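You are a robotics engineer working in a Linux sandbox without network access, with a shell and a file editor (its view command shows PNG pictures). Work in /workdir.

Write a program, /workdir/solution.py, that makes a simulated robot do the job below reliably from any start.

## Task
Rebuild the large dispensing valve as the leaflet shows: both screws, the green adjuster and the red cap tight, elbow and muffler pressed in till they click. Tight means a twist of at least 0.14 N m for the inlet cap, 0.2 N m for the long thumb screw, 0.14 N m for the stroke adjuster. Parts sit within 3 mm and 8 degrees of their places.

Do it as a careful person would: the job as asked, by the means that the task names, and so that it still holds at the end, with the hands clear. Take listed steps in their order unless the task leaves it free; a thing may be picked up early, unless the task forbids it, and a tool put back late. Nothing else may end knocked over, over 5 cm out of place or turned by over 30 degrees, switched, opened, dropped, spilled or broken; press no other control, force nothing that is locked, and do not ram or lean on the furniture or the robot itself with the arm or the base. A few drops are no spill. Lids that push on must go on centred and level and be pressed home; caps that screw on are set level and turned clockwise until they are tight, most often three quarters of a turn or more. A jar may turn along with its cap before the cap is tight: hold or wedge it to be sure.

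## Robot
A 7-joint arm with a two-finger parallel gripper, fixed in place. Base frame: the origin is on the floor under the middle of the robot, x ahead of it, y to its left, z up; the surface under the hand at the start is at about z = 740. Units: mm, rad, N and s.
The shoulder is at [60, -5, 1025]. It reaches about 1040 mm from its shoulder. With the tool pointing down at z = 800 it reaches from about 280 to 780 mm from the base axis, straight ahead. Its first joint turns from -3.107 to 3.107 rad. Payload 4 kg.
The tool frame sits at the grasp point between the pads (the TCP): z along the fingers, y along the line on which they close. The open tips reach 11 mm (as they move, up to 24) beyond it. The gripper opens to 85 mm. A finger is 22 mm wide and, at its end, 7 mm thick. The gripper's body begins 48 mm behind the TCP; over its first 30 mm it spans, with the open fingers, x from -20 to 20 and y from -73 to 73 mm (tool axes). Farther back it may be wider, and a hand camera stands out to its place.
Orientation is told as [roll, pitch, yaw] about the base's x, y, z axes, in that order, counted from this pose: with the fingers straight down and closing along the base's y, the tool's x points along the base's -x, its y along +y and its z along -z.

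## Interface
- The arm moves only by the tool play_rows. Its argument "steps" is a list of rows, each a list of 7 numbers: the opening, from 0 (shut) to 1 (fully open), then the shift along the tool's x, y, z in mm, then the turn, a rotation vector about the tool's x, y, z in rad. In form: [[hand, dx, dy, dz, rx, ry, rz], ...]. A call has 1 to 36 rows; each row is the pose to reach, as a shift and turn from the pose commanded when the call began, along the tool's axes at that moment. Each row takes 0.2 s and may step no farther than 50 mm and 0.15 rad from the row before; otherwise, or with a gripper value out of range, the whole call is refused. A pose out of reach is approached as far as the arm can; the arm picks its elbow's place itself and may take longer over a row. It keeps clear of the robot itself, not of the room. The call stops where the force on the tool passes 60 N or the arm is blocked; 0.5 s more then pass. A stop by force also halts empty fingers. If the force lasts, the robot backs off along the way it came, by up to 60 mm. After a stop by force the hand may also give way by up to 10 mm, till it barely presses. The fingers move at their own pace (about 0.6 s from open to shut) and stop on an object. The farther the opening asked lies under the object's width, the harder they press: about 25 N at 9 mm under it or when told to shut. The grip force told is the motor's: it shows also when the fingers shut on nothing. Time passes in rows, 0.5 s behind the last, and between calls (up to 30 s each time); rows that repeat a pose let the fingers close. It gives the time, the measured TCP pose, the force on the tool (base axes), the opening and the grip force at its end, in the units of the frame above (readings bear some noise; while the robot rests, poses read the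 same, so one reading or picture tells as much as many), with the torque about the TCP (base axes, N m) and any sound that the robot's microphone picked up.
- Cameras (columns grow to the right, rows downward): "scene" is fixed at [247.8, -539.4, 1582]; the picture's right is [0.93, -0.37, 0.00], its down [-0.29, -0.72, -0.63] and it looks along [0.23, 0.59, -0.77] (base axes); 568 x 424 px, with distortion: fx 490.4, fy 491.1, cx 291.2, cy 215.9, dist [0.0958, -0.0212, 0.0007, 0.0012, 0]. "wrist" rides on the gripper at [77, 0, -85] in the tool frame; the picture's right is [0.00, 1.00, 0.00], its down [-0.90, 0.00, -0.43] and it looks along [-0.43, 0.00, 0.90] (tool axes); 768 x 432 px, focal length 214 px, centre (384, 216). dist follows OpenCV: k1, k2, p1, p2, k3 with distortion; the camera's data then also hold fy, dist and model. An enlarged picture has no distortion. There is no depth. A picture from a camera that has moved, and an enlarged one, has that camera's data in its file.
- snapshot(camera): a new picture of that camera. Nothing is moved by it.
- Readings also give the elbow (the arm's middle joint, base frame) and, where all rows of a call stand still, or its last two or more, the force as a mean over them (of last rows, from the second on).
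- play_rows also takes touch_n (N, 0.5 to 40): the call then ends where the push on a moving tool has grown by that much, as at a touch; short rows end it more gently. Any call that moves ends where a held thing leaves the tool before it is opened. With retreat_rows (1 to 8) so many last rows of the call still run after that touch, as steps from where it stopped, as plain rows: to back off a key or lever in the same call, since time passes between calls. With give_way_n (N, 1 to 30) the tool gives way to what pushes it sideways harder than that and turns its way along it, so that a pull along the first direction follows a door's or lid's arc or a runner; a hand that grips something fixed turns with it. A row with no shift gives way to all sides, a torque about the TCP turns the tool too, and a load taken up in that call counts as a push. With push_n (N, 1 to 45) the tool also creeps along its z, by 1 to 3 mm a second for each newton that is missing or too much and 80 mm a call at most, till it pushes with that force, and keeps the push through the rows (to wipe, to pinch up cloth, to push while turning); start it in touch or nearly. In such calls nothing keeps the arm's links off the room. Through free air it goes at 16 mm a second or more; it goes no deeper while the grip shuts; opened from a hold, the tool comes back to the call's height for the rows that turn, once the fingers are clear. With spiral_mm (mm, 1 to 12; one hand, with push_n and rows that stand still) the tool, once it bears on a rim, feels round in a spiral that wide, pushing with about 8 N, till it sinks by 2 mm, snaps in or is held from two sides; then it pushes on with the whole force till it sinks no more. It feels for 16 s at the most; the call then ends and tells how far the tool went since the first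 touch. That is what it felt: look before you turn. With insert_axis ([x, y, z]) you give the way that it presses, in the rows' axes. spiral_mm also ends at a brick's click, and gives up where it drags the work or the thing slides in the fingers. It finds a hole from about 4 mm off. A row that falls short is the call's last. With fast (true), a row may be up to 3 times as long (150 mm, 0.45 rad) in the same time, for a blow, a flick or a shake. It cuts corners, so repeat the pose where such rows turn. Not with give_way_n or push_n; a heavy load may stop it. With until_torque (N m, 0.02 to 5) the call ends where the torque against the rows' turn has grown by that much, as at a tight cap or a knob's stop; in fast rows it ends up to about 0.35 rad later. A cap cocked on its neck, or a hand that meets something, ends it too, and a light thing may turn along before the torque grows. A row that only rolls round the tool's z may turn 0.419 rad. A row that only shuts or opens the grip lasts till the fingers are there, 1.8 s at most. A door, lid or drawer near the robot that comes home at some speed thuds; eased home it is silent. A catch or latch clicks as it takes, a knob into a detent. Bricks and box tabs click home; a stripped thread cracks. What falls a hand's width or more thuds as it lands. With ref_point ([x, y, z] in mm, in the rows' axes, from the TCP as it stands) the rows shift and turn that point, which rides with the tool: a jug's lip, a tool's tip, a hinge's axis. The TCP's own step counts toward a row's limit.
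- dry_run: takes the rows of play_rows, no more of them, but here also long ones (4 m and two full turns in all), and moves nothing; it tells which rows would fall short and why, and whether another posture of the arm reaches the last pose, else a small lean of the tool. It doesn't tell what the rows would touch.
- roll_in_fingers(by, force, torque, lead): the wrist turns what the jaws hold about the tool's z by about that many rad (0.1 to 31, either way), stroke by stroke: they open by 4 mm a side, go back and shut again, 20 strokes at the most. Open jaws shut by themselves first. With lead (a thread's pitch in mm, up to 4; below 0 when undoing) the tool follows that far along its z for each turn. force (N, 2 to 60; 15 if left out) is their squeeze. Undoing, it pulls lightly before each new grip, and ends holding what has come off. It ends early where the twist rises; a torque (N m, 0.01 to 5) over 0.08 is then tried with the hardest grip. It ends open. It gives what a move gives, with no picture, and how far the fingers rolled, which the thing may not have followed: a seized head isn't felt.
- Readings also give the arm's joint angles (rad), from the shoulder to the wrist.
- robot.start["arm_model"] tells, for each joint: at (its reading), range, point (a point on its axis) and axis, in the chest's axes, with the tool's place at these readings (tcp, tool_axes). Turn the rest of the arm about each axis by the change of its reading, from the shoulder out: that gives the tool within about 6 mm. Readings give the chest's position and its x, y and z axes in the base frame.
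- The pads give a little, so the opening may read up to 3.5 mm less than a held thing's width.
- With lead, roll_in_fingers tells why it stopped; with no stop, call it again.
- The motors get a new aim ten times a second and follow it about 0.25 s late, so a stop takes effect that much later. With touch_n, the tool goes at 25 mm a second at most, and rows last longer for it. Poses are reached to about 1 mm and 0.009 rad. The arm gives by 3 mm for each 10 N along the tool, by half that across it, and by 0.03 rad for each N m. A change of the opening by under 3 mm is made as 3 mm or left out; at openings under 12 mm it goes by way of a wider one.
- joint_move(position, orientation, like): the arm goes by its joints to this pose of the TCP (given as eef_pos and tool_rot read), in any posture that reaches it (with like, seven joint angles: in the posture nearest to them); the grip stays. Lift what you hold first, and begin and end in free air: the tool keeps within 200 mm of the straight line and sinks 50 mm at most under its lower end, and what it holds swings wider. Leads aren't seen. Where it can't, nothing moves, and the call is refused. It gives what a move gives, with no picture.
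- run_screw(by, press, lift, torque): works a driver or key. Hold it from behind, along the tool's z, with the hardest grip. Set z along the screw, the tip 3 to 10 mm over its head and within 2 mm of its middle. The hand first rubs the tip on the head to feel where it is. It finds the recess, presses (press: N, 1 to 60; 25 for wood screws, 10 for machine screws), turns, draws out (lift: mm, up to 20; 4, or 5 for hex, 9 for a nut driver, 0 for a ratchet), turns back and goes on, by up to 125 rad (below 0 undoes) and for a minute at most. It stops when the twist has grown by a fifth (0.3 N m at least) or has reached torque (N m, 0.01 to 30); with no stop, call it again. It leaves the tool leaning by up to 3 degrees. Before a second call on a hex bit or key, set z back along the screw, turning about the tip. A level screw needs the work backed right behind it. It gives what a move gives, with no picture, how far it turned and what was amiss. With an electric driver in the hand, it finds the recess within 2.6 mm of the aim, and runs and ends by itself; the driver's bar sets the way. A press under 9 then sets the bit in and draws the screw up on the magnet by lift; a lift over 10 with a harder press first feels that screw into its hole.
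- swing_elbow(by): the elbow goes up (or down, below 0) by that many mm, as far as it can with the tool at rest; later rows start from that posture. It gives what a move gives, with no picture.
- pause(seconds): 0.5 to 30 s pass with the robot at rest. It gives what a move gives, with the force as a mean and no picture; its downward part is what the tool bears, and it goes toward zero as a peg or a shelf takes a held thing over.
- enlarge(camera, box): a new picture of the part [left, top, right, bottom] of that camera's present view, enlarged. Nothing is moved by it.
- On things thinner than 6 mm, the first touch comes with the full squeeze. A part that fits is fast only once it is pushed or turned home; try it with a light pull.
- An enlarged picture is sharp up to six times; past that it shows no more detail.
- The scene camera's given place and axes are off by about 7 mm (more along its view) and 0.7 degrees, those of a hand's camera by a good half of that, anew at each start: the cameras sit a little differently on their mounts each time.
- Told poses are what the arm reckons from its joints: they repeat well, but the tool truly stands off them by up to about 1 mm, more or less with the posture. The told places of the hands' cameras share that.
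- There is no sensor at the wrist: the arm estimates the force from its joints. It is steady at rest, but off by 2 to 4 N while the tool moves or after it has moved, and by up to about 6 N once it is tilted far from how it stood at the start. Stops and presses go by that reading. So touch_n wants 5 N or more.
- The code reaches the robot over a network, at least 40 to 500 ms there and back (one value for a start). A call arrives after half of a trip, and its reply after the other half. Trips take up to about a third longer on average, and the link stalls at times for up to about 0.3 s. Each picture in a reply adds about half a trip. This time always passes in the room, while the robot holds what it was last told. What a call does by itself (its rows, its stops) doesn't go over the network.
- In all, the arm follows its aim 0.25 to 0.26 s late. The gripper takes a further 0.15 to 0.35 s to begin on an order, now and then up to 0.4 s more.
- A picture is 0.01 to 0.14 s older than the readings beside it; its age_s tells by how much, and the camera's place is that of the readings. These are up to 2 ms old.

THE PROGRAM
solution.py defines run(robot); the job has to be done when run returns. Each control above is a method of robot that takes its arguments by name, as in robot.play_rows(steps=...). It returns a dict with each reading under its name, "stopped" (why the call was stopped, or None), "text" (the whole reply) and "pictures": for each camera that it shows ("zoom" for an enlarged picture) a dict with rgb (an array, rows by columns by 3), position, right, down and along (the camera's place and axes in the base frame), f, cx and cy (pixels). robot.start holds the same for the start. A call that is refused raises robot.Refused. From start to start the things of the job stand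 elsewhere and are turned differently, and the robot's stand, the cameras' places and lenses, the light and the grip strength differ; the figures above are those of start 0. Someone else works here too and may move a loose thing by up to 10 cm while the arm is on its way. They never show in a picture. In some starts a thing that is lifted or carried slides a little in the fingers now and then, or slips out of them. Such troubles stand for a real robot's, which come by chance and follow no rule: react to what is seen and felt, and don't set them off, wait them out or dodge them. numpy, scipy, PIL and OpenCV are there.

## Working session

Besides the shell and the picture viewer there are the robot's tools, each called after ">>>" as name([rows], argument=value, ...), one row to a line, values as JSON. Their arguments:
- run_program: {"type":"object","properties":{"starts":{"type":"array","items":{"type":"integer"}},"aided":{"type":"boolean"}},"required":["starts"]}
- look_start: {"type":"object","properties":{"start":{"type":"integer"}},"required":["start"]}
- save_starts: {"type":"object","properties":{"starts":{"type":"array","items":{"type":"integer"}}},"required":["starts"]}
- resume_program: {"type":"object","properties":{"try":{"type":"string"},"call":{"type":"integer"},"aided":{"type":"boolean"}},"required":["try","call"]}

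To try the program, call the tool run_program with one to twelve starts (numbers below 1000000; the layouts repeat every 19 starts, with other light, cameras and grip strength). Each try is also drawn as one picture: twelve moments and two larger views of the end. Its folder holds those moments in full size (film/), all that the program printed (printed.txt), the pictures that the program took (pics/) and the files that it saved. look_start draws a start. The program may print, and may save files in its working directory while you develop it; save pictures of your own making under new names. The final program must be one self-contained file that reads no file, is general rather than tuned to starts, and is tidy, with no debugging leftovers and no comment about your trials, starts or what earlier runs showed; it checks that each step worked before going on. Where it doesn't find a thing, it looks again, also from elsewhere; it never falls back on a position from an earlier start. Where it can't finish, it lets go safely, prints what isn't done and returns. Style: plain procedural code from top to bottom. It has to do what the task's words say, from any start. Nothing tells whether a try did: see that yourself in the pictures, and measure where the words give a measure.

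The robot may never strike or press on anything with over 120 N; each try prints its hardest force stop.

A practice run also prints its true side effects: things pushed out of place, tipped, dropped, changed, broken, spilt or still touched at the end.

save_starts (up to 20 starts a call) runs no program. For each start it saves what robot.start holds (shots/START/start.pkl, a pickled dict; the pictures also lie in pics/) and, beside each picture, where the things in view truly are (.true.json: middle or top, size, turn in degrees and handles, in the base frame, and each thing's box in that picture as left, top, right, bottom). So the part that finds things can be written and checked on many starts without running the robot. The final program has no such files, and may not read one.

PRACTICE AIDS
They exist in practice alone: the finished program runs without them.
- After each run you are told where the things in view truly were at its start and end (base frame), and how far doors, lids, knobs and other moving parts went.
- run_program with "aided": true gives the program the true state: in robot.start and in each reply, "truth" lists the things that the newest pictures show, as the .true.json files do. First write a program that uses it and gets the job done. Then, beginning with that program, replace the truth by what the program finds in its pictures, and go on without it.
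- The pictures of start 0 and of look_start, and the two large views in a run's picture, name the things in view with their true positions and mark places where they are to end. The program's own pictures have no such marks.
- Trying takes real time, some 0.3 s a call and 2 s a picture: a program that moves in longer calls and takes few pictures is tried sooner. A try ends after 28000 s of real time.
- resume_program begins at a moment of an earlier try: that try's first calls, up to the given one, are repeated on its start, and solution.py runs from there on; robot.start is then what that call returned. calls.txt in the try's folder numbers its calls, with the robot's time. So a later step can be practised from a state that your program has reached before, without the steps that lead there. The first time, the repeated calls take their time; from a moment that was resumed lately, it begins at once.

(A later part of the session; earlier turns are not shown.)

```bash
cd /workdir; cat src/g_find.py
```

```text
# ---------------------------------------------------------------- finding things

# Colours as ranges of log(red / green), log(blue / green) and log(green), each less that of the table's wood.
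COLOURS = {
    "wood": (-0.06, 0.07, -0.09, 0.09, -0.9, 0.3), "red": (0.17, 3, -0.1, 0.6, -3, 3),
    "orange": (0.11, 0.6, -2, -0.08, -3, 3), "yellow": (-0.2, 0.08, -3, -0.15, -0.1, 3),
    "brass": (-0.22, 0.16, -0.9, -0.07, -3, 3), "tan": (-0.14, 0.04, -0.25, 0.04, 0.06, 3),
    "green": (-3, -0.19, -1, 0.08, -3, 3), "blue": (-3, -0.17, 0.3, 3, -3, 3),
    "white": (-0.25, 0, 0.04, 0.36, -0.2, 3), "dark": (-0.3, 0.05, 0.02, 0.4, -5, -0.25),
    "slate": (-0.3, 0.07, -0.06, 0.4, -5, -0.15), "metal": (-0.26, 0.02, 0.0, 0.36, -5, 3),
    "cream": (-0.25, -0.08, -0.25, 0.1, 0.05, 3),
}
IN_GLARE = {"brass": "white", "slate": "white", "yellow": "cream"}


def tints(view):
    logs = np.log(cv2.GaussianBlur(view.rgb.astype(np.float32), (0, 0), 0.8) + 6)
    return np.dstack([logs[..., 0] - logs[..., 1], logs[..., 2] - logs[..., 1], logs[..., 1]])


def learn_wood(views):
    """The tint of the table: the commonest warm one in the pictures."""
    values = np.vstack([tints(view)[::6, ::6, :2].reshape(-1, 2) for view in views])
    values = values[values[:, 0] - values[:, 1] > 0.12]
    state.wood = np.median(values, axis=0)


def colour_map(view, colour):
    """How well each pixel fits a colour, in per cent."""
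    if not view.maps:
        values = tints(view) - np.r_[state.wood, 0].astype(np.float32)
        small = values[::4, ::4]
        wooden = (np.hypot(small[..., 0], small[..., 1]) < 0.08).astype(np.float32) + 1e-6
        light = cv2.blur(small[..., 2] * wooden, (45, 45)) + 0.02 * np.average(small[..., 2], weights=wooden)
        values[..., 2] -= cv2.resize(light / (cv2.blur(wooden, (45, 45)) + 0.02), values.shape[1::-1])
        view.maps = {"tints": np.int16(1000 * values)}
    if colour not in view.maps:
        low, high = np.float32(1000 * np.reshape(COLOURS[colour], (3, 2)).T)
        inside = np.minimum(view.maps["tints"] - low, high - view.maps["tints"]) / np.float32([0.6, 0.8, 1.4])
        view.maps[colour] = np.uint8(np.clip(50 + np.minimum.reduce(cv2.split(inside)), 0, 100))
        if colour in IN_GLARE:
            view.maps[colour] = np.maximum(view.maps[colour], np.uint8(0.4 * colour_map(view, IN_GLARE[colour])))
    return view.maps[colour]


def mean_fit(view, colour, points):
    """The mean fit of a colour over points (last axis but one), leaving out those that the picture misses."""
    pixels = project(view, points)
    shown = in_frame(view, pixels, 0)
    return (sample(colour_map(view, colour), pixels) / 100 * shown).sum(axis=-1) / np.maximum(
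        shown.sum(axis=-1), 0.7 * shown.shape[-1])


def colour_score(view, points, colours):
    """How well coloured points agree with the picture; a rare colour counts for more than its share."""
    kinds, counts = np.unique(colours, return_counts=True)
    fits = [mean_fit(view, colour, points[..., colours == colour, :]) for colour in kinds]
    return np.exp(np.average(np.log(np.array(fits) + 0.05), axis=0, weights=np.sqrt(counts)))


def silhouette(view, solids, pose, margin):
    """The pixels that placed solids cover, with a margin in mm."""
    mask = np.zeros(view.rgb.shape[:2], np.uint8)
    for solid in solids:
        corners = apply(pose @ solid.pose, solid.corners)
        if unapply(view.pose, corners)[:, 2].min() > 10:
            rim = cv2.convexHull(np.round(project(view, corners)).astype(np.int32))
            cv2.fillConvexPoly(mask, rim, 1)
            cv2.polylines(mask, [rim], True, 1, max(1, round(2 * margin * pixels_per_mm(view, corners.mean(axis=0)))))
    return mask > 0


def explained(view, things, margin):
    """The pixels that the fingers and known things cover."""
    placed = view.covers + [(thing.model, thing.pose) for thing in things]
    return np.any([silhouette(view, model.solids, pose, margin) for model, pose in placed], axis=0)


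def likeness(view, model, pose, covers):
    """How well a placed model agrees with a picture in its edges and in its colours."""
    _, pixels, normals = seen_edges(view, model, pose, covers)
    skin = apply(pose, model.skin)
    shown = in_sight(model, model.skin, unapply(pose, view.pose[:3, 3])) & uncovered(view, skin, covers)
    if len(pixels) < 8 or shown.sum() < 8:
        return 0.0, 0.0
    blur = 1.0 if pixels_per_mm(view, pose[:3, 3]) < 3.5 else 2.0
    return (max(0.0, float(edge_scores(view, pixels, normals, np.zeros((1, 2)), blur)[0])),
            float(colour_score(view, skin[shown], model.colours[shown])))


def covers_round(view, thing):
    """The fingers and the other things that may hide a thing from the camera."""
    near = spatial.cKDTree(hull_of(thing)[::10, :2])
    return view.covers + [(other.model, other.pose) for name, other in state.things.items() if other is not thing
                          and name != state.held and near.query(hull_of(other)[::10, :2])[0].min() < 70]


def wood_round(view, thing, taken):
    """The share of wood just outside a thing's outline."""
    inner, outer = (silhouette(view, thing.model.solids, thing.pose, margin) for margin in (2.5, 5.5))
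    return float(np.r_[colour_map(view, "wood")[outer & ~inner & ~taken] / 100, 0.5].mean())


def new_thing(kind, pose):
    return SimpleNamespace(kind=kind, model=MODELS[kind], pose=pose)


def hull_of(thing):
    return apply(thing.pose, thing.model.hull)


def middle_of(thing):
    return apply(thing.pose, thing.model.hull.mean(axis=0))


def is_round(thing):
    """Whether a thing, as it stands, looks the same from all sides."""
    return abs(thing.pose[2, 2]) > 0.9 and all(solid.radii is not None and not solid.pose[:3, 3].any()
                                                for solid in thing.model.solids)


def edges_near(view):
    """For each of twelve directions in a picture, how clear an edge that runs so lies within 3 mm of each pixel."""
    if "edges" not in view.maps:
        size = 2 * round(3 * view.f / (view.pose[2, 3] - TABLE)) + 1
        disc = cv2.getStructuringElement(cv2.MORPH_ELLIPSE, (size, size))
        view.maps["edges"] = np.array([np.int8(cv2.dilate(edge_field(view, 1.0).turns @ np.float32([cos, sin]), disc))
                                       for cos, sin, _ in -100 * circle(1, 0, PI / 6)[0]])
    return view.maps["edges"]


def stencil(thing):
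    """Points on a resting thing's edges, round it, and on its skin (the one deepest in its main colour first)."""
    eye, mix = unapply(thing.pose, 900 * UP), np.random.default_rng(0).permutation
    shown = in_sight(thing.model, thing.model.skin, eye)
    skin, colours = apply(thing.pose, thing.model.skin[shown]), thing.model.colours[shown]
    edges, along = outline(thing.model, eye)
    edges, along = apply(thing.pose, edges), along @ thing.pose[:3, :3].T
    level = mix(np.flatnonzero(np.abs(along[:, 2]) < 0.7))[:40]
    names, counts = np.unique(colours, return_counts=True)
    main = colours == names[counts.argmax()]
    depth = spatial.cKDTree(np.vstack([edges, skin[~main]])[:, :2]).query(skin[:, :2])[0]
    chosen = np.concatenate([[(depth * main).argmax()]] + [mix(np.flatnonzero(colours == name))[:16] for name in names])
    grid = grid_shifts(np.linalg.norm(edges[:, :2], axis=1).max() + 9, 2)
    fence = mix(grid[np.abs(spatial.cKDTree(hull_of(thing)[:, :2]).query(grid)[0] - 7) < 1])[:20]
    return SimpleNamespace(points=skin[chosen], colours=colours[chosen], edges=edges[level], along=along[level],
                           fence=np.c_[fence, np.full(len(fence), 10)], width=np.ptp(edges[:, :2], axis=0).min())


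def edge_fit(view, places, edges, along):
    """The mean fit of a picture's edges to those of a stencil, at each of its places."""
    middle = places.mean(axis=0)
    steps = project(view, middle + edges + along) - project(view, middle + edges)
    maps = edges_near(view)
    directions = np.round(np.arctan2(steps[:, 1], steps[:, 0]) / PI * len(maps)).astype(int) % len(maps)
    x, y, z = (np.float32(places[:, 0] - view.pose[:3, 3]) @ axis.astype(np.float32)[:, None] + np.float32(edges @ axis)
               for axis in view.pose[:3, :3].T)
    columns, rows = ((value / z * np.float32(view.f) + np.float32(centre + 0.5)).astype(np.int32)
                     for value, centre in zip((x, y), view.centre))
    shown = (columns > 0) & (columns < maps.shape[2]) & (rows > 0) & (rows < maps.shape[1])
    fits = maps.take((directions * maps.shape[1] + rows) * maps.shape[2] + columns, mode="clip")
    return (fits * shown).sum(axis=1) / np.maximum(shown.sum(axis=1), 0.75 * len(edges)) / 100


def rough_guesses(views, masks, kind, rest):
    """The likeliest poses of a resting thing in some pictures, by its colours and its edges."""
    marks, found = stencil(new_thing(kind, rest)), []
    for view, taken in zip(views, masks):
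        scale = view.f / (view.pose[2, 3] - TABLE)
        wood = cv2.blur(colour_map(view, "wood"), (15, 15)) > 85
        to_wood = cv2.distanceTransform(np.uint8(~wood), cv2.DIST_L2, 3) / scale - 10
        likely = (colour_map(view, marks.colours[0]) > 25) & ~taken & (to_wood < marks.width)
        stride = round(scale * np.clip(marks.width / 7, 2.5, 4))
        pixels = np.argwhere(likely[::stride, ::stride])[:, ::-1] * stride
        anchors = on_plane(view, pixels, TABLE + marks.points[0, 2])
        for yaw in [0] if is_round(new_thing(kind, rest)) else np.arange(40) * PI / 20:
            turn = spin(yaw * UP)
            places = (anchors - turn @ marks.points[0])[:, None]
            if len(places):
                scores = np.maximum(edge_fit(view, places, marks.edges @ turn.T, marks.along @ turn.T), 0) ** 2
                best = np.argsort(-scores)[:60]
                scores = scores[best] * np.sqrt(colour_score(view, places[best] + marks.points @ turn.T, marks.colours)
                                                * mean_fit(view, "wood", places[best] + marks.fence @ turn.T))
                found += [(scores[k], view, taken, new_thing(kind, pose_of(places[best[k], 0], turn) @ rest))
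                          for k in np.argsort(-scores)[:10]]
    return found


def fit_resting(view, thing, reach, sway, covers):
    """A resting thing's pose, fitted to a picture from a place and turn that are off by up to reach and sway."""
    turns = [0] if is_round(thing) else np.linspace(-sway, sway, 5)
    pose = search(view, thing.model, [turned_about(thing.pose, middle_of(thing), turn) for turn in turns], reach, covers)[0]
    return refine([view], thing.model, pose, (3, 3, 1e-3, 1e-5, 1e-5, 0.1 if len(turns) > 1 else 1e-5),
                  reaches=(4, 3, 2, 2), covers=covers)[0]


def sightings(views, masks, kind, rests, count=8):
    """Fitted guesses at where a thing is, each with a score from 0 to 1."""
    chosen = []
    for score, view, taken, thing in sorted((guess for rest in rests for guess in rough_guesses(views, masks, kind, rest)),
                                            key=lambda guess: -guess[0]):
        if len(chosen) < count and score > 0.1 and not any(
                seen is view and np.linalg.norm(middle_of(other) - middle_of(thing)) < 15
                and apart(other.pose, thing.pose)[1] < 0.5 for seen, _, other in chosen):
            chosen.append((view, taken, thing))
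    for view, taken, thing in chosen:
        thing.pose = fit_resting(view, thing, 7, 0.16, view.covers)
        thing.score = math.prod(likeness(view, thing.model, thing.pose, view.covers)) * wood_round(view, thing, taken)
    return sorted((thing for _, _, thing in chosen), key=lambda thing: -thing.score)


def is_free(thing, others):
    """Whether a thing keeps out of the others."""
    middles = apply(thing.pose, thing.model.hull[::9])
    return all(np.mean(np.min([gap_to(solid, unapply(other.pose, middles)) for solid in other.model.solids], axis=0) < 3) < 0.25
               for other in others)


def identify(views, wanted, least):
    """Gives each wanted name (with its kind's ways to rest) the best sighting that no better one lays claim to."""
    masks = [explained(view, state.things.values(), 1) for view in views]
    found = [(name, thing) for name, rests in wanted.items() if name not in state.things
             for thing in sightings(views, masks, kind_of(name), rests)]
    for name, thing in sorted(found, key=lambda pair: -pair[1].score):
        if name not in state.things and thing.score > least and is_free(thing, state.things.values()):
            state.things[name] = thing


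def kind_of(name):
    return "screw" if name.endswith("screw") else name


def screws_in_rack():
    """The screws that stand in the tall rack's holes; they also show where just the rack is."""
    rack, found = state.things["tall rack"], []
    view = look_from(apply(rack.pose, CORNERS * [80, 15, 60] + 60 * UP), PI, 0.45, 270, 15)
    for mouth in rack.model.holes:
        in_hole = pose_of((mouth.at[0], 0, 4))
        thing = new_thing("screw", rack.pose @ in_hole)
        thing.pose = fit_resting(view, thing, 16, 0, view.covers)
        rack_pose = thing.pose @ np.linalg.inv(in_hole)
        thing.score = math.prod(likeness(view, thing.model, thing.pose, view.covers + [(rack.model, rack_pose)]))
        note("screw in rack", thing.score, thing.pose[:3, 3] - rack.pose[:3, 3])
        if thing.score > 0.3:
            found.append(thing)
            rack.pose = rack_pose
    shot(view, "rack", *[(thing.model, thing.pose) for thing in found], (rack.model, rack.pose))
    return found


def map_room(views):
    """Maps the table's top and the clutter on it: points through which neither wood nor a known thing shows."""
    ticks = np.arange(200, 1050, 5.0), np.arange(-650, 650, 5.0), TABLE + np.r_[0:41:8, 60:281:20]
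    grid = np.stack(np.meshgrid(*map(np.float32, ticks), indexing="ij"), -1)
    blocked, strange = np.ones(grid.shape[:3], bool), np.zeros(grid.shape[:3], bool)
    steepest = np.zeros(grid.shape[:3], np.float32)
    for view in views:
        wood = cv2.medianBlur(np.uint8(colour_map(view, "wood") > 50), 3)
        unknown, open_view = np.uint8(~explained(view, state.things.values(), 5)), ~explained(view, [], 5)
        depths = [cv2.distanceTransform(mask, cv2.DIST_L2, 3) for mask in (wood, unknown)]
        for level in range(grid.shape[2]):
            cells = np.nonzero(blocked[..., level]) + (level,)
            pixels = project(view, grid[cells])
            size = 4 * view.f / np.maximum(unapply(view.pose, grid[cells])[:, 2], 1)
            clear, foreign = (lookup(depth, pixels) > size for depth in depths)
            steep = unit(view.pose[:3, 3] - grid[cells])[:, 2] * lookup(open_view, pixels)
            strange[cells] = np.where(steep > steepest[cells], foreign, strange[cells])
            steepest[cells] = np.maximum(steep, steepest[cells])
            blocked[cells] = ~clear
    patches = ndimage.label(ndimage.binary_opening(~blocked[..., 0], iterations=3))[0]
    table_top = np.zeros(blocked.shape[:2], np.uint8)
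    cells = np.argwhere(patches == np.bincount(patches[patches > 0]).argmax())
    cv2.fillConvexPoly(table_top, cv2.convexHull(cells[:, ::-1].astype(np.int32)), 1)
    solid = blocked & strange & ndimage.binary_erosion(table_top, iterations=5)[..., None]
    solid[..., 6:] = ndimage.binary_opening(np.logical_and.accumulate(solid[..., 5:], axis=2)[..., 1:], np.ones((4, 4, 1)))
    solid &= ~ndimage.binary_erosion(solid)
    solid[..., 0] = solid[1::2, :, 6:] = solid[:, 1::2, 6:] = False
    state.clutter = grid[solid]
    state.table_top = grid[::3, ::3, 0, :2][ndimage.binary_erosion(table_top, iterations=12)[::3, ::3]]


def take_stock(shift):
    """Surveys the table and finds on it the valve, the racks, all parts that are still loose and the clutter."""
    tiles, wides = survey(shift)
    if "valve" not in state.things:
        learn_wood(tiles)
        identify(tiles, {"valve": RESTS["valve"]}, 0.1)
        map_room(tiles + wides)
        if "valve" not in state.things or not calibrate(state.things["valve"]):
            state.things = {}
            return
        for view in tiles + wides:
            corrected(view)
    for k, (a, b) in enumerate(zip(tiles, wides) if shift == 0 else ()): dump(a, "t%02d" % k), dump(b, "w%02d" % k)
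    loose = [name for name in SOCKETS if name not in state.done]
    state.things = {name: thing for name, thing in state.things.items() if name not in loose}
    for names in (["tall rack", "low rack", "cover", "cylinder", "plate"], [name for name in loose if name in MODELS]):
        identify(tiles, {name: RESTS[name][:2 if name == "elbow" else 1] for name in names}, 0.15)
    if "tall rack" in state.things:
        state.things.update(zip([name for name in loose if kind_of(name) == "screw"], screws_in_rack()))
    identify(tiles, {name: RESTS[kind_of(name)] for name in loose}, 0.3)
    map_room(tiles + wides)
    note("stock", {name: round(thing.score, 2) for name, thing in state.things.items() if thing.score < 0.3}, "missing", [name for name in loose if name not in state.things])


def look_for(name):
    """Finds a part again, first round where it was last and then all over the table."""
    if name in state.things:
        area = np.r_[middle_of(state.things.pop(name))[:2], TABLE] + CORNERS * [130, 130, 0]
        for yaw, slant in ((PI, 0.2), (PI / 2, 0.35), (3 * PI / 2, 0.35)):
            view = look_from(area, bearing(area.mean(axis=0)) + yaw, slant, 330, 0)
            identify([view], {name: RESTS[kind_of(name)]}, 0.25)
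            shot(view, "look for " + name, *[(t.model, t.pose) for k, t in state.things.items() if k == name])
            if name in state.things:
                note("found again", name, state.things[name].pose, state.things[name].score)
                return
    for shift in (1, -1):
        take_stock(shift)
        if name in state.things:
            return
    raise Unfinished(f"the {name} can't be found")
```

```bash
cd /workdir; cat src/h_handle.py
```

```text
# ---------------------------------------------------------------- planning grasps

def grasp_spec(width, height, x=0.0, turns=None, lean=0.0, squeeze=10.0):
    """Where a part is held, the turns that leave it in its place (None: any), and how far the hand may lean there."""
    return SimpleNamespace(width=width, point=np.array([x, 0, height]), turns=turns, lean=lean, squeeze=squeeze)


GRASPS = {
    "strainer": grasp_spec(14.3, 25), "cap": grasp_spec(28, 19), "seat": grasp_spec(21, 16),
    "lantern ring": grasp_spec(21, 13.5), "packing": grasp_spec(21, 10), "plate": grasp_spec(44, 9, turns=(0, PI)),
    "cylinder": grasp_spec(44, 30, turns=(0, PI)), "buffer ring": grasp_spec(28, 11, squeeze=3),
    "piston": grasp_spec(14, 84.5, lean=0.95), "spring": grasp_spec(19.7, 20), "cup": grasp_spec(25.2, 9),
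    "cover": grasp_spec(44, 12, x=-18, turns=(0,)), "screw": grasp_spec(24.8, 112.5, lean=0.95),
    "adjuster": grasp_spec(28.2, 45, lean=0.95), "elbow": grasp_spec(25.4, 28, x=6.2, turns=(0,), lean=0.95),
    "muffler": grasp_spec(17.1, 35, lean=0.95),
}
PAD_DEPTH = 6.0


def tips_height(tool, width):
    return lowest(fingers(width).solids, tool)


def grasp_at(thing, yaw, tilt):
    """The tool's pose that holds a thing at its grasp point, or as near over it as the table allows."""
    spec = GRASPS[thing.kind]
    tool = tool_pose((0, 0, 0), yaw, tilt)
    tool[:3, 3] = apply(thing.pose, spec.point) - (tip_reach(spec.width) - PAD_DEPTH) * tool[:3, 2]
    return raised(tool, max(0.0, TABLE + 2 - tips_height(tool, spec.width)))


def closing_yaws(thing):
    """The yaws at which the fingers can close on a thing."""
    if thing.kind == "elbow":
        across = thing.pose[:3, 0]
    elif GRASPS[thing.kind].turns:
        across = thing.pose[:3, 1]
    elif abs(thing.pose[2, 2]) < 0.9:
        across = np.cross(thing.pose[:3, 2], UP)
    else:
        return PI / 2 + np.arange(20) * PI / 10
    return heading(across) + np.array([-PI / 2, PI / 2])


def open_width(thing, tool, points):
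    """The widest handy opening for a grasp, and the room that it leaves."""
    width = GRASPS[thing.kind].width
    for spare in (24, 16, 10):
        room = min(hand_room(raised(tool, rise), width + spare, points) for rise in (0, 25, 55))
        if room > 5:
            break
    return width + spare, room


def grasps(thing, points):
    """The ways to take a thing, each with a cost for leaning and for lack of room."""
    points, found = points[np.linalg.norm(points[:, :2] - thing.pose[:2, 3], axis=1) < 380], []
    yaws = closing_yaws(thing)
    for yaw in yaws:
        for tilt in (0, 0.2, -0.2, 0.35, -0.35, 0.5, -0.5, 0.65, -0.65, 0.8, -0.8):
            tool = grasp_at(thing, yaw, tilt)
            if reachable(tool) and reachable(raised(tool, 55)):
                opening, room = open_width(thing, tool, points)
                if room > 1:
                    failures = sum(apart(tool, other)[0] < 20 and apart(tool, other)[1] < 0.5 for other in state.failed)
                    found.append(SimpleNamespace(tool=tool, opening=opening, grip=np.linalg.inv(tool) @ thing.pose,
                                                 cost=abs(tilt) + 3 / room + 0.08 * abs(roll_of(tool) - PI) + failures))
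                    if len(yaws) > 2 and thing.pose[2, 2] > 0:
                        break
    return sorted(found, key=lambda grasp: grasp.cost)


def release_pose(kind, grip, goal, mouth):
    """The tool's pose that brings a held thing to its goal, or as near as the fingers may come to the mouth."""
    tool = goal @ np.linalg.inv(grip)
    return raised(tool, max(0.0, mouth + 2.5 - tips_height(tool, GRASPS[kind].width)))


def plan_insertion(kind, options, place, points, turns):
    """The cheapest pair of a grasp and a pose of the hand that puts a thing into a socket, or None."""
    host, spec, plans = state.things[place.host], GRASPS[kind], []
    for grasp in options:
        goal = host.pose @ place.pose
        tool = goal @ np.linalg.inv(grasp.grip)
        if abs(tilt_of(tool)) > spec.lean + 0.05 or abs(tool[2, 1]) > 0.1:
            continue
        for turn in turns or PI / 2 + np.arange(8) * PI / 4 - yaw_of(tool):
            spot = turned_about(goal, goal[:3, 3], turn)
            low = release_pose(kind, grasp.grip, spot, host.pose[2, 3] + place.mouth)
            high = raised(spot, place.rise) @ np.linalg.inv(grasp.grip)
            if reachable(low) and reachable(high):
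                cost = grasp.cost + 1.2 * abs(tilt_of(low)) + 0.2 * abs(wrap(yaw_of(low) - PI / 2))
                plans.append(SimpleNamespace(grasp=grasp, cost=cost, low=low, high=high, place=place,
                                             spot=np.linalg.inv(host.pose) @ spot))
    for plan in sorted(plans, key=lambda plan: plan.cost):
        if min(hand_room(tool, spec.width + 8, points) for tool in (plan.low, plan.high)) > 1.5:
            return plan
    return None


def plan_next(thing, place, points):
    """A plan that takes a thing into its socket or, failing that, stands a lying elbow in a rack."""
    options = grasps(thing, points)
    plan = plan_insertion(thing.kind, options, place, points, GRASPS[thing.kind].turns)
    if plan is None and thing.kind == "elbow" and thing.pose[2, 2] < 0.9:
        holes = [socket("tall rack", x, 31, 44) for x in (-62, 0, 62)] + [socket("low rack", 0, 6, 19)]
        plans = [plan_insertion("elbow", options, hole_, points, None) for hole_ in holes if hole_.host in state.things]
        plans = [plan for plan in plans if plan and reachable(tool_pose(plan.high[:3, 3] + 60 * UP, PI))]
        plan = min(plans, key=lambda plan: plan.cost, default=None)
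    return plan


def free_spots(points, near):
    """Some roomy places on the table that are easy to reach, the best first."""
    grid = state.table_top
    radius = np.linalg.norm(grid - SHOULDER[:2], axis=1)
    room = np.minimum(spatial.cKDTree(points[:, :2]).query(grid)[0], 110)
    worth = room - 0.15 * np.abs(radius - 480) - 0.03 * np.linalg.norm(grid - near[:2], axis=1)
    spots = []
    for index in np.argsort(-worth):
        if all(np.linalg.norm(grid[index] - spot) > 70 for spot in spots) and len(spots) < 4:
            spots.append(grid[index])
    return spots


def plan_rest(thing, place, points):
    """A plan that sets a thing down elsewhere on the table, or another way up, so that it can go on from there."""
    options = grasps(thing, points)
    rests = [rest for rest in RESTS[thing.kind] if rest[2, 2] > thing.pose[2, 2] - 0.3]
    for spot in free_spots(points, thing.pose[:3, 3]):
        plans = []
        for grasp in options[:12]:
            for rest in rests:
                across = (rest @ np.linalg.inv(grasp.grip))[:3, 1]
                if GRASPS[thing.kind].turns is None:
                    rest = rest @ pose_of(axes=spin(UP * (PI / 2 - heading(grasp.grip[1, :3]))))
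                    across = (rest @ np.linalg.inv(grasp.grip))[:3, 1]
                for roll in np.arange(1, 8) * PI / 4:
                    turn = bearing(spot) + roll + PI / 2 - heading(across)
                    goal = pose_of(np.r_[spot, TABLE], spin(turn * UP)) @ rest
                    low = goal @ np.linalg.inv(grasp.grip)
                    if abs(across[2]) < 0.3 and abs(tilt_of(low)) < 0.95 and reachable(low):
                        plans.append(SimpleNamespace(grasp=grasp, low=low, goal=goal, place=None, cost=grasp.cost
                                                     - 3 * rest[2, 2] + abs(tilt_of(low)) + 0.1 * abs(roll - PI)))
        for plan in sorted(plans, key=lambda plan: plan.cost)[:16]:
            moved = new_thing(thing.kind, plan.goal)
            if (hand_room(plan.low, GRASPS[thing.kind].width + 8, points) > 5
                    and room_round(thing.model.solids, plan.goal, points) > 10
                    and (thing.pose[2, 2] < -0.9 or plan_next(moved, place, points))):
                return plan
    return None


# ---------------------------------------------------------------- picking up and setting down

def refit(view, thing):
    """Fits a resting thing to a close picture, near where it is thought to be; tells whether it is there."""
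    covers = covers_round(view, thing)
    pose = fit_resting(view, thing, 12, 0.12, covers)
    edges, colours = likeness(view, thing.model, pose, covers)
    shot(view, "refit " + thing.kind, (thing.model, pose))
    note("refit", thing.kind, "e", edges, "c", colours, "moved", pose[:3, 3] - thing.pose[:3, 3])
    if edges * math.sqrt(colours) < 0.17:
        return False
    thing.pose = pose
    return True


def still_held():
    """Whether the fingers still hold their load; a lost load is thought to lie under the hand."""
    thing = state.things[state.held]
    if not -4.5 < state.reply["gripper_width"] - GRASPS[thing.kind].width < 3:
        note("LOST", state.held, state.reply["gripper_width"], state.reply["stopped"], state.reply.get("heard"))
        thing.pose = pose_of(np.r_[tool_now()[:2, 3] - middle_of(thing)[:2], 0]) @ thing.pose
        state.held = None
        set_opening(state.reply["gripper_width"] + 10)
    return state.held is not None


def pick(name, grasp):
    """Looks at a thing from over it, takes it and lifts it; tells whether it is in the hand."""
    thing = state.things[name]
    spec = GRASPS[thing.kind]
    state.opening = grasp.opening
    depth = hull_of(thing)[:, 2].max() - tips_height(grasp.tool, spec.width)
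    hover = within_reach(raised(grasp.tool, depth + 35))
    if not travel(hover) or not refit(look(hull_of(thing), 18), thing):
        return False
    yaw = min(closing_yaws(thing), key=lambda yaw: abs(wrap(yaw - yaw_of(grasp.tool))))
    tool = grasp_at(thing, yaw, tilt_of(grasp.tool))
    play(straight(state.aim, raised(tool, depth + 10), 15))
    if not glide(tool, 5, touch_n=12) and tool_now()[2, 3] > tool[2, 3] + 2:
        note("STOPPED on the way down", state.reply["stopped"], tool_now()[:3, 3] - tool[:3, 3], force_now())
        glide(hover)
        return False
    set_opening(spec.width - spec.squeeze)
    note("closed", name, state.reply["gripper_width"], "off", tool_now()[:3, 3] - tool[:3, 3], force_now())
    state.held, state.grip = name, np.linalg.inv(tool_now()) @ thing.pose
    state.grip[:3, 3] -= [0, apply(state.grip, spec.point)[1], 0]
    if still_held():
        glide(raised(state.aim, 55 if thing.kind == "screw" else 30), 15)
    return state.held is not None and still_held()


def let_go(pose):
    """Opens the fingers and lifts them off a thing that is left at a pose."""
    thing = state.things[state.held]
    thing.pose, state.held = pose, None
    set_opening(GRASPS[thing.kind].width + 8)
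    glide(raised(state.aim, max(10.0, hull_of(thing)[:, 2].max() + 15 - tips_height(state.aim, 0))), 15)


def measure_grip(view):
    """Fits the held thing to a picture, both as it was taken and as it would hang after a slide."""
    thing, tool = state.things[state.held], tool_now()
    taken = tool @ state.grip
    frame = pose_of(apply(taken, GRASPS[thing.kind].point), tool[:3, :3])
    steady = refine([view], thing.model, taken, (0.6, 0.3, 0.2, 0.004, 0.01, 0.004), frame, (8, 6, 4, 3, 2), view.covers)[0]
    swung = [moved_by(taken, np.array([0, 0, 0, 0, angle, 0]), frame) for angle in np.linspace(-0.3, 0.3, 13)]
    slid = search(view, thing.model, swung, 9, view.covers, np.array([UP, 0.1 * tool[:3, 1]]))[0]
    slid = refine([view], thing.model, slid, (0.2, 0.3, 1, 0.004, 0.05, 0.004), frame, (8, 6, 4, 3, 2), view.covers)[0]
    fits = [likeness(view, thing.model, pose, view.covers)[0] for pose in (steady, slid)]
    change = lambda pose: np.r_[unapply(frame, apply(pose, GRASPS[thing.kind].point)), Rotation.from_matrix(tool[:3, :3].T @ pose[:3, :3] @ taken[:3, :3].T @ tool[:3, :3]).as_rotvec()[1]]
    note("grip", thing.kind, np.array(fits), change(steady), change(slid), "SLID" * bool(fits[1] > 1.25 * fits[0]))
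    true_note(view, thing, taken)
    state.grip = np.linalg.inv(tool) @ (slid if fits[1] > 1.25 * fits[0] else steady)


def set_down(goal):
    """Sets the held thing down at a pose where it can rest."""
    thing = state.things[state.held]
    travel(raised(goal @ np.linalg.inv(state.grip), 55 if thing.kind == "screw" else 20))
    if still_held():
        low = release_pose(thing.kind, state.grip, raised(goal, -0.5), TABLE - 1)
        glide(low, 2.5, touch_n=6)
        note("set down", tool_now()[:3, 3] - low[:3, 3], force_now())
        let_go(goal)


def feel_for_hole():
    """Presses the held thing down in a widening spiral till it sinks no more."""
    rows = [[state.opening / FULLY_OPEN, 0, 0, 0, 0, 0, 0]] * 3
    state.reply = state.robot.play_rows(steps=rows, push_n=10, spiral_mm=4, insert_axis=(-state.aim[2, :3]).tolist())
    state.aim = tool_now()
    note("SPIRAL", state.reply["stopped"], state.reply["text"].split("chest axes")[1][50:])


def insert(plan):
    """Carries the held thing over its socket, aims by a picture of both and lowers it; tells whether it went in."""
    thing, place = state.things[state.held], plan.place
    host = state.things[place.host]

    def over(host_pose):
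        return raised(host_pose @ plan.spot, place.rise) @ np.linalg.inv(state.grip)

    for _ in range(2):
        arrived = travel(over(host.pose))
        if not still_held() or not arrived:
            return False
        mouth = apply(host.pose, [place.pose[0, 3], 0, place.mouth])
        view = look(np.vstack([apply(tool_now() @ state.grip, thing.model.hull), mouth + CORNERS * [20, 20, 0]]), 12)
        measure_grip(view)
        covers = covers_round(view, host) + [(thing.model, tool_now() @ state.grip)]
        host_pose, match = refine([view], host.model, host.pose, (0.5, 0.5, 0.05, 0.001, 0.001, 0.002), covers=covers)
        shot(view, "insert " + state.held, (thing.model, tool_now() @ state.grip), (host.model, host_pose))
        low = release_pose(thing.kind, state.grip, host_pose @ plan.spot, host_pose[2, 3] + place.mouth)
        wanted = max(low[2, 3], (host_pose @ plan.spot @ np.linalg.inv(state.grip))[2, 3] + place.slack)
        glide(over(host_pose), 5)
        glide(raised(state.aim, 4 - HOVER), 5)
        note("host", match, host_pose[:3, 3] - host.pose[:3, 3], "aim error", tool_now()[:3, 3] - state.aim[:3, 3])
        glide(low, 2.5, touch_n=10)
        note("lowered", state.held, "short", tool_now()[2, 3] - wanted, "off", tool_now()[:2, 3] - low[:2, 3], force_now(), state.reply.get("heard"))
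        if still_held() and tool_now()[2, 3] > wanted + 2:
            feel_for_hole()
            note("after spiral short", tool_now()[2, 3] - wanted, "off", tool_now()[:2, 3] - low[:2, 3], force_now())
        if not state.held or not still_held():
            return False
        if tool_now()[2, 3] < wanted + 3.5:
            return True
        glide(raised(state.aim, over(host_pose)[2, 3] - state.aim[2, 3]), 8)
    return False
```

```bash
cd /workdir; cat src/i_job.py src/z_dev.py
```

```text
# ---------------------------------------------------------------- the job

def height_in_place(name):
    """How far above its expected pose a part is seen in the valve; None where it isn't seen from any side."""
    thing, place = state.things[name], SOCKETS[name]
    host, hull = state.things[place.host], hull_of(thing)
    mouth = apply(host.pose, [place.pose[0, 3], 0, place.mouth])
    sunk = hull[:, 2].max() < mouth[2] + 5
    points = np.vstack([hull[hull[:, 2] > min(mouth[2], hull[:, 2].max() - 1)], mouth + CORNERS * [25, 25, 0]])
    heights = []
    for yaw in (PI / 2, PI, 3 * PI / 2):
        view = look_from(points, yaw, 0.3 if sunk else 0.6, 200, 10)
        host_pose = refine([view], host.model, host.pose, (0.5, 0.5, 0.05, 1e-4, 1e-4, 0.002),
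                           covers=covers_round(view, host))[0]
        covers, expected = covers_round(view, thing), host_pose @ np.linalg.inv(host.pose) @ thing.pose
        pose = search(view, thing.model, [raised(expected, rise) for rise in np.arange(-2, 13, 2)], 0.7, covers)[0]
        pose = refine([view], thing.model, pose, (0.3, 0.3, 2, 1e-4, 1e-4, 0.02), covers=covers)[0]
        edges, colours = likeness(view, thing.model, pose, covers)
        shot(view, "check " + name, (thing.model, pose), (host.model, host_pose))
        note("check", name, "e", edges, "c", colours, "off", pose[:3, 3] - expected[:3, 3], wrap(heading(pose[:3, 0]) - heading(expected[:3, 0])))
        if edges * math.sqrt(colours) > 0.22:
            heights.append(pose[2, 3] - expected[2, 3])
            if heights[-1] < SEATED:
                break
    return min(heights, default=None)


def press(name, force):
    """Presses on a part's top with the shut fingertips; tells whether it was heard to click."""
    thing = state.things[name]
    tool = tool_pose(np.r_[thing.pose[:2, 3], hull_of(thing)[:, 2].max() + tip_reach(0)], PI / 2)
    state.opening = 0.0
    if not travel(raised(tool, 25)):
        return False
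    glide(raised(tool, 5))
    glide(raised(tool, -14), 1.2, touch_n=force)
    heard = state.reply.get("heard")
    note("press", name, tool_now()[:3, 3] - tool[:3, 3], force_now(), state.reply["stopped"], heard)
    glide(raised(tool, 30))
    return heard is not None and "snap" in heard


def tighten(name):
    """Takes a standing part from above and turns it in; tells whether it came to its torque twice running."""
    thing, place = state.things[name], SOCKETS[name]
    tool = grasp_at(thing, 3 * PI / 2, 0.0)
    state.opening = GRASPS[thing.kind].width + 12
    if not travel(raised(tool, 35)) or not glide(tool, 5, touch_n=12):
        return False
    stops = 0
    for _ in range(7):
        state.reply = state.robot.roll_in_fingers(by=31, force=15, torque=place.torque, lead=place.lead)
        state.aim = tool_now()
        note("roll", name, state.reply["stopped"], state.reply.get("fingers rolled"), state.reply.get("strokes"), state.aim[:3, 3] - tool[:3, 3], state.reply.get("heard"))
        stops = stops + 1 if "torque" in (state.reply["stopped"] or "") else 0
        if stops == 2:
            break
    glide(raised(state.aim, 35))
    return stops == 2


def bring(name):
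    """Takes a part from the table into its socket, by way of another resting place where the hand needs one."""
    place, state.failed = SOCKETS[name], []
    lost = name not in state.things
    for _ in range(9):
        if lost:
            look_for(name)
        thing, points = state.things[name], obstacles(name)
        plan = plan_next(thing, place, points) or plan_rest(thing, place, points)
        if plan is None:
            raise Unfinished(f"the hand finds no way to take the {name}")
        note("plan", name, "pick", yaw_of(plan.grasp.tool), tilt_of(plan.grasp.tool), plan.grasp.opening, "put", plan.place and plan.place.host, plan.low[:3, 3], yaw_of(plan.low), tilt_of(plan.low))
        lost = not pick(name, plan.grasp)
        if lost:
            state.failed.append(plan.grasp.tool)
        elif plan.place is None:
            set_down(plan.goal)
        elif not insert(plan):
            lost = True
            if state.held:
                set_down(thing.pose)
        elif plan.place is not place:
            let_go(state.things[plan.place.host].pose @ plan.spot)
        else:
            let_go(raised(state.things[place.host].pose @ place.pose, place.slack))
            height = 0.0 if name == "seat" else height_in_place(name)
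            if height is not None:
                return height
            lost = True
    raise Unfinished(f"the {name} didn't get into its place")


def install(name):
    """Puts a part in, makes it fast where it has a thread or a catch, and checks that it sits in its place."""
    place = SOCKETS[name]
    height = bring(name)
    if height > SEATED:
        press(name, 12)
        height = height_in_place(name)
    if height is None or height > SEATED:
        raise Unfinished(f"the {name} doesn't sit in its place")
    if FAST and place.lead: state.done.append(name); return
    if place.lead and not (tighten(name) or tighten(name)):
        raise Unfinished(f"the {name} doesn't get tight")
    if place.slack and not place.lead and not (press(name, 24) or press(name, 38)):
        raise Unfinished(f"the {name} doesn't click home")
    if place.slack:
        state.things[name].pose = raised(state.things[name].pose, -place.slack)
        height = height_in_place(name)
        if height is None or height > SEATED:
            raise Unfinished(f"the {name} hasn't gone all the way in")
    state.done.append(name)


def begin(robot):
    picture = robot.start["pictures"]["wrist"]
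    state.robot, state.reply = robot, robot.start
    state.aim, state.opening, state.mount, state.lens = tool_now(), FULLY_OPEN, np.eye(4), 1.0
    state.camera = np.linalg.inv(state.aim) @ view_of(picture).told
    state.focal, state.frame = picture["f"], np.array(picture["rgb"].shape[1::-1], float)
    state.things, state.clutter, state.done, state.failed = {}, np.zeros((0, 3)), [], []
    state.held, state.grip = None, None


def withdraw():
    """Puts back whatever is still in the hand, and takes the hand up and away from the work."""
    if state.held:
        set_down(state.things[state.held].pose)
    travel(tool_pose((380, 0, LOOKOUT + 30), PI))


def run(robot):
    begin(robot) if RESUME is None else resume(robot)
    try:
        for shift in (0, 1, -1):
            if "valve" not in state.things:
                take_stock(shift)
        if "valve" not in state.things:
            raise Unfinished("the valve can't be found")
        for name in SOCKETS:
            checkpoint()
            if name in state.done: continue
            if name == STOP: break
            install(name)
    except (Unfinished, robot.Refused) as reason:
        print(f"Stopped: {reason}. Not done: {', '.join(name for name in SOCKETS if name not in state.done)}.")
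    withdraw()
    summary()


# ---- dev only
import pickle, os, time, json
NM = {'carbide seat':'seat','lantern ring':'lantern ring','stem packing':'packing','isolator plate':'plate','air cylinder':'cylinder','buffer ring':'buffer ring','closing spring':'spring','spring cup':'cup','cylinder cover':'cover','inlet strainer':'strainer','needle piston':'piston','inlet cap':'cap','long thumb screw':'screw','stroke adjuster':'adjuster','air elbow':'elbow','exhaust muffler':'muffler'}
def _fmt(a):
    if isinstance(a, np.ndarray):
        if a.shape == (4, 4):
            return '<%s %s>' % (np.round(a[:3, 3], 2).tolist(), np.round(Rotation.from_matrix(a[:3, :3]).as_rotvec(), 4).tolist())
        return str(np.round(a, 3 if np.abs(a).max(initial=0) < 0.2 else 2).tolist())
    if isinstance(a, (float, np.floating)): return '%.2f' % a
    return str(a)
_log = []
def note(*args):
    line = ' '.join(['[%4.0f]' % state.reply['time_s'], *map(_fmt, args)])
    if any(w in line for w in ('LOST', 'SLID', 'SPIRAL', 'STOPPED', 'found again', 'travel cut', 'stock')): _log.append(line[:150])
    with open('log.txt', 'a') as f: f.write(line + '\n')
def summary():
    print('\n'.join(_log[:12])); print('done', len(state.done))
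def resume(robot):
    state.robot, state.reply = robot, robot.start
    restore(RESUME)
FAST, STOP, RESUME = True, None, None
_shots = [0]
def shot(view, name, *placed):
    im = view.rgb.copy()
    for (model, pose), col in zip(placed, [(255, 0, 255), (0, 255, 0), (0, 255, 255), (255, 128, 0)] * 9):
        px = seen_edges(view, model, pose, getattr(view, 'covers', ()))[1]
        for u, v in px: cv2.circle(im, (int(round(u * 16)), int(round(v * 16))), 14, col, -1, cv2.LINE_AA, 4)
    _shots[0] += 1
    tag = 'o%03d_%s' % (_shots[0], name.replace(' ', '_'))
    cv2.imwrite(tag + '.jpg', im[..., ::-1])
    pickle.dump(dict(rgb=view.rgb, pose=view.pose, told=view.told, f=view.f, told_f=view.told_f, centre=view.centre, tool=tool_now(), width=state.reply['gripper_width'],
                     placed=[p for _, p in placed], truth=state.reply.get('truth'), things={k: (t.kind, t.pose) for k, t in state.things.items()}, held=state.held, grip=state.grip, wood=getattr(state, 'wood', None)), open(tag + '.pkl', 'wb'))
def checkpoint():
    d = {k: v for k, v in vars(state).items() if k not in ('robot', 'reply', 'things')}
    d['things'] = {k: {a: b for a, b in vars(t).items() if a != 'model'} for k, t in state.things.items()}
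    pickle.dump(d, open('ck_%05d.pkl' % round(state.reply['time_s']), 'wb'))
    note('checkpoint', len(state.done))
def restore(path):
    d = pickle.load(open(path, 'rb'))
    vars(state).update(d)
    state.things = {k: SimpleNamespace(model=MODELS[t['kind']], **t) for k, t in d['things'].items()}
def peek(name):
    t = state.things[name]
    view = look(apply(t.pose, t.model.hull), 25)
    shot(view, 'peek ' + name, (t.model, t.pose))
def seed_from_truth():
    for name, (kind, pose) in pickle.load(open('/workdir/seeds.pkl', 'rb'))[SEED].items():
        state.things[name] = SimpleNamespace(kind=kind, model=MODELS[kind], pose=pose)
SEED = 0
def dump(view, tag):
    pickle.dump(dict(rgb=view.rgb, pose=view.pose, told=view.told, f=view.f, told_f=view.told_f, centre=view.centre, tool=view.covers[0][1], width=state.reply['gripper_width'], placed=[]), open('o_' + tag + '.pkl', 'wb'))
def true_note(view, thing, pose):
    mid = apply(pose, (thing.model.hull.min(0) + thing.model.hull.max(0)) / 2)
    near = [t for t in view.truth or [] if NM.get(t['name']) == thing.kind and np.linalg.norm(t['centre'] - mid) < 40]
    for t in near: note('   truth', thing.kind, np.array(t['centre']) - mid, 'tilt', t['tilt'], 'yaw', t['yaw'])
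```

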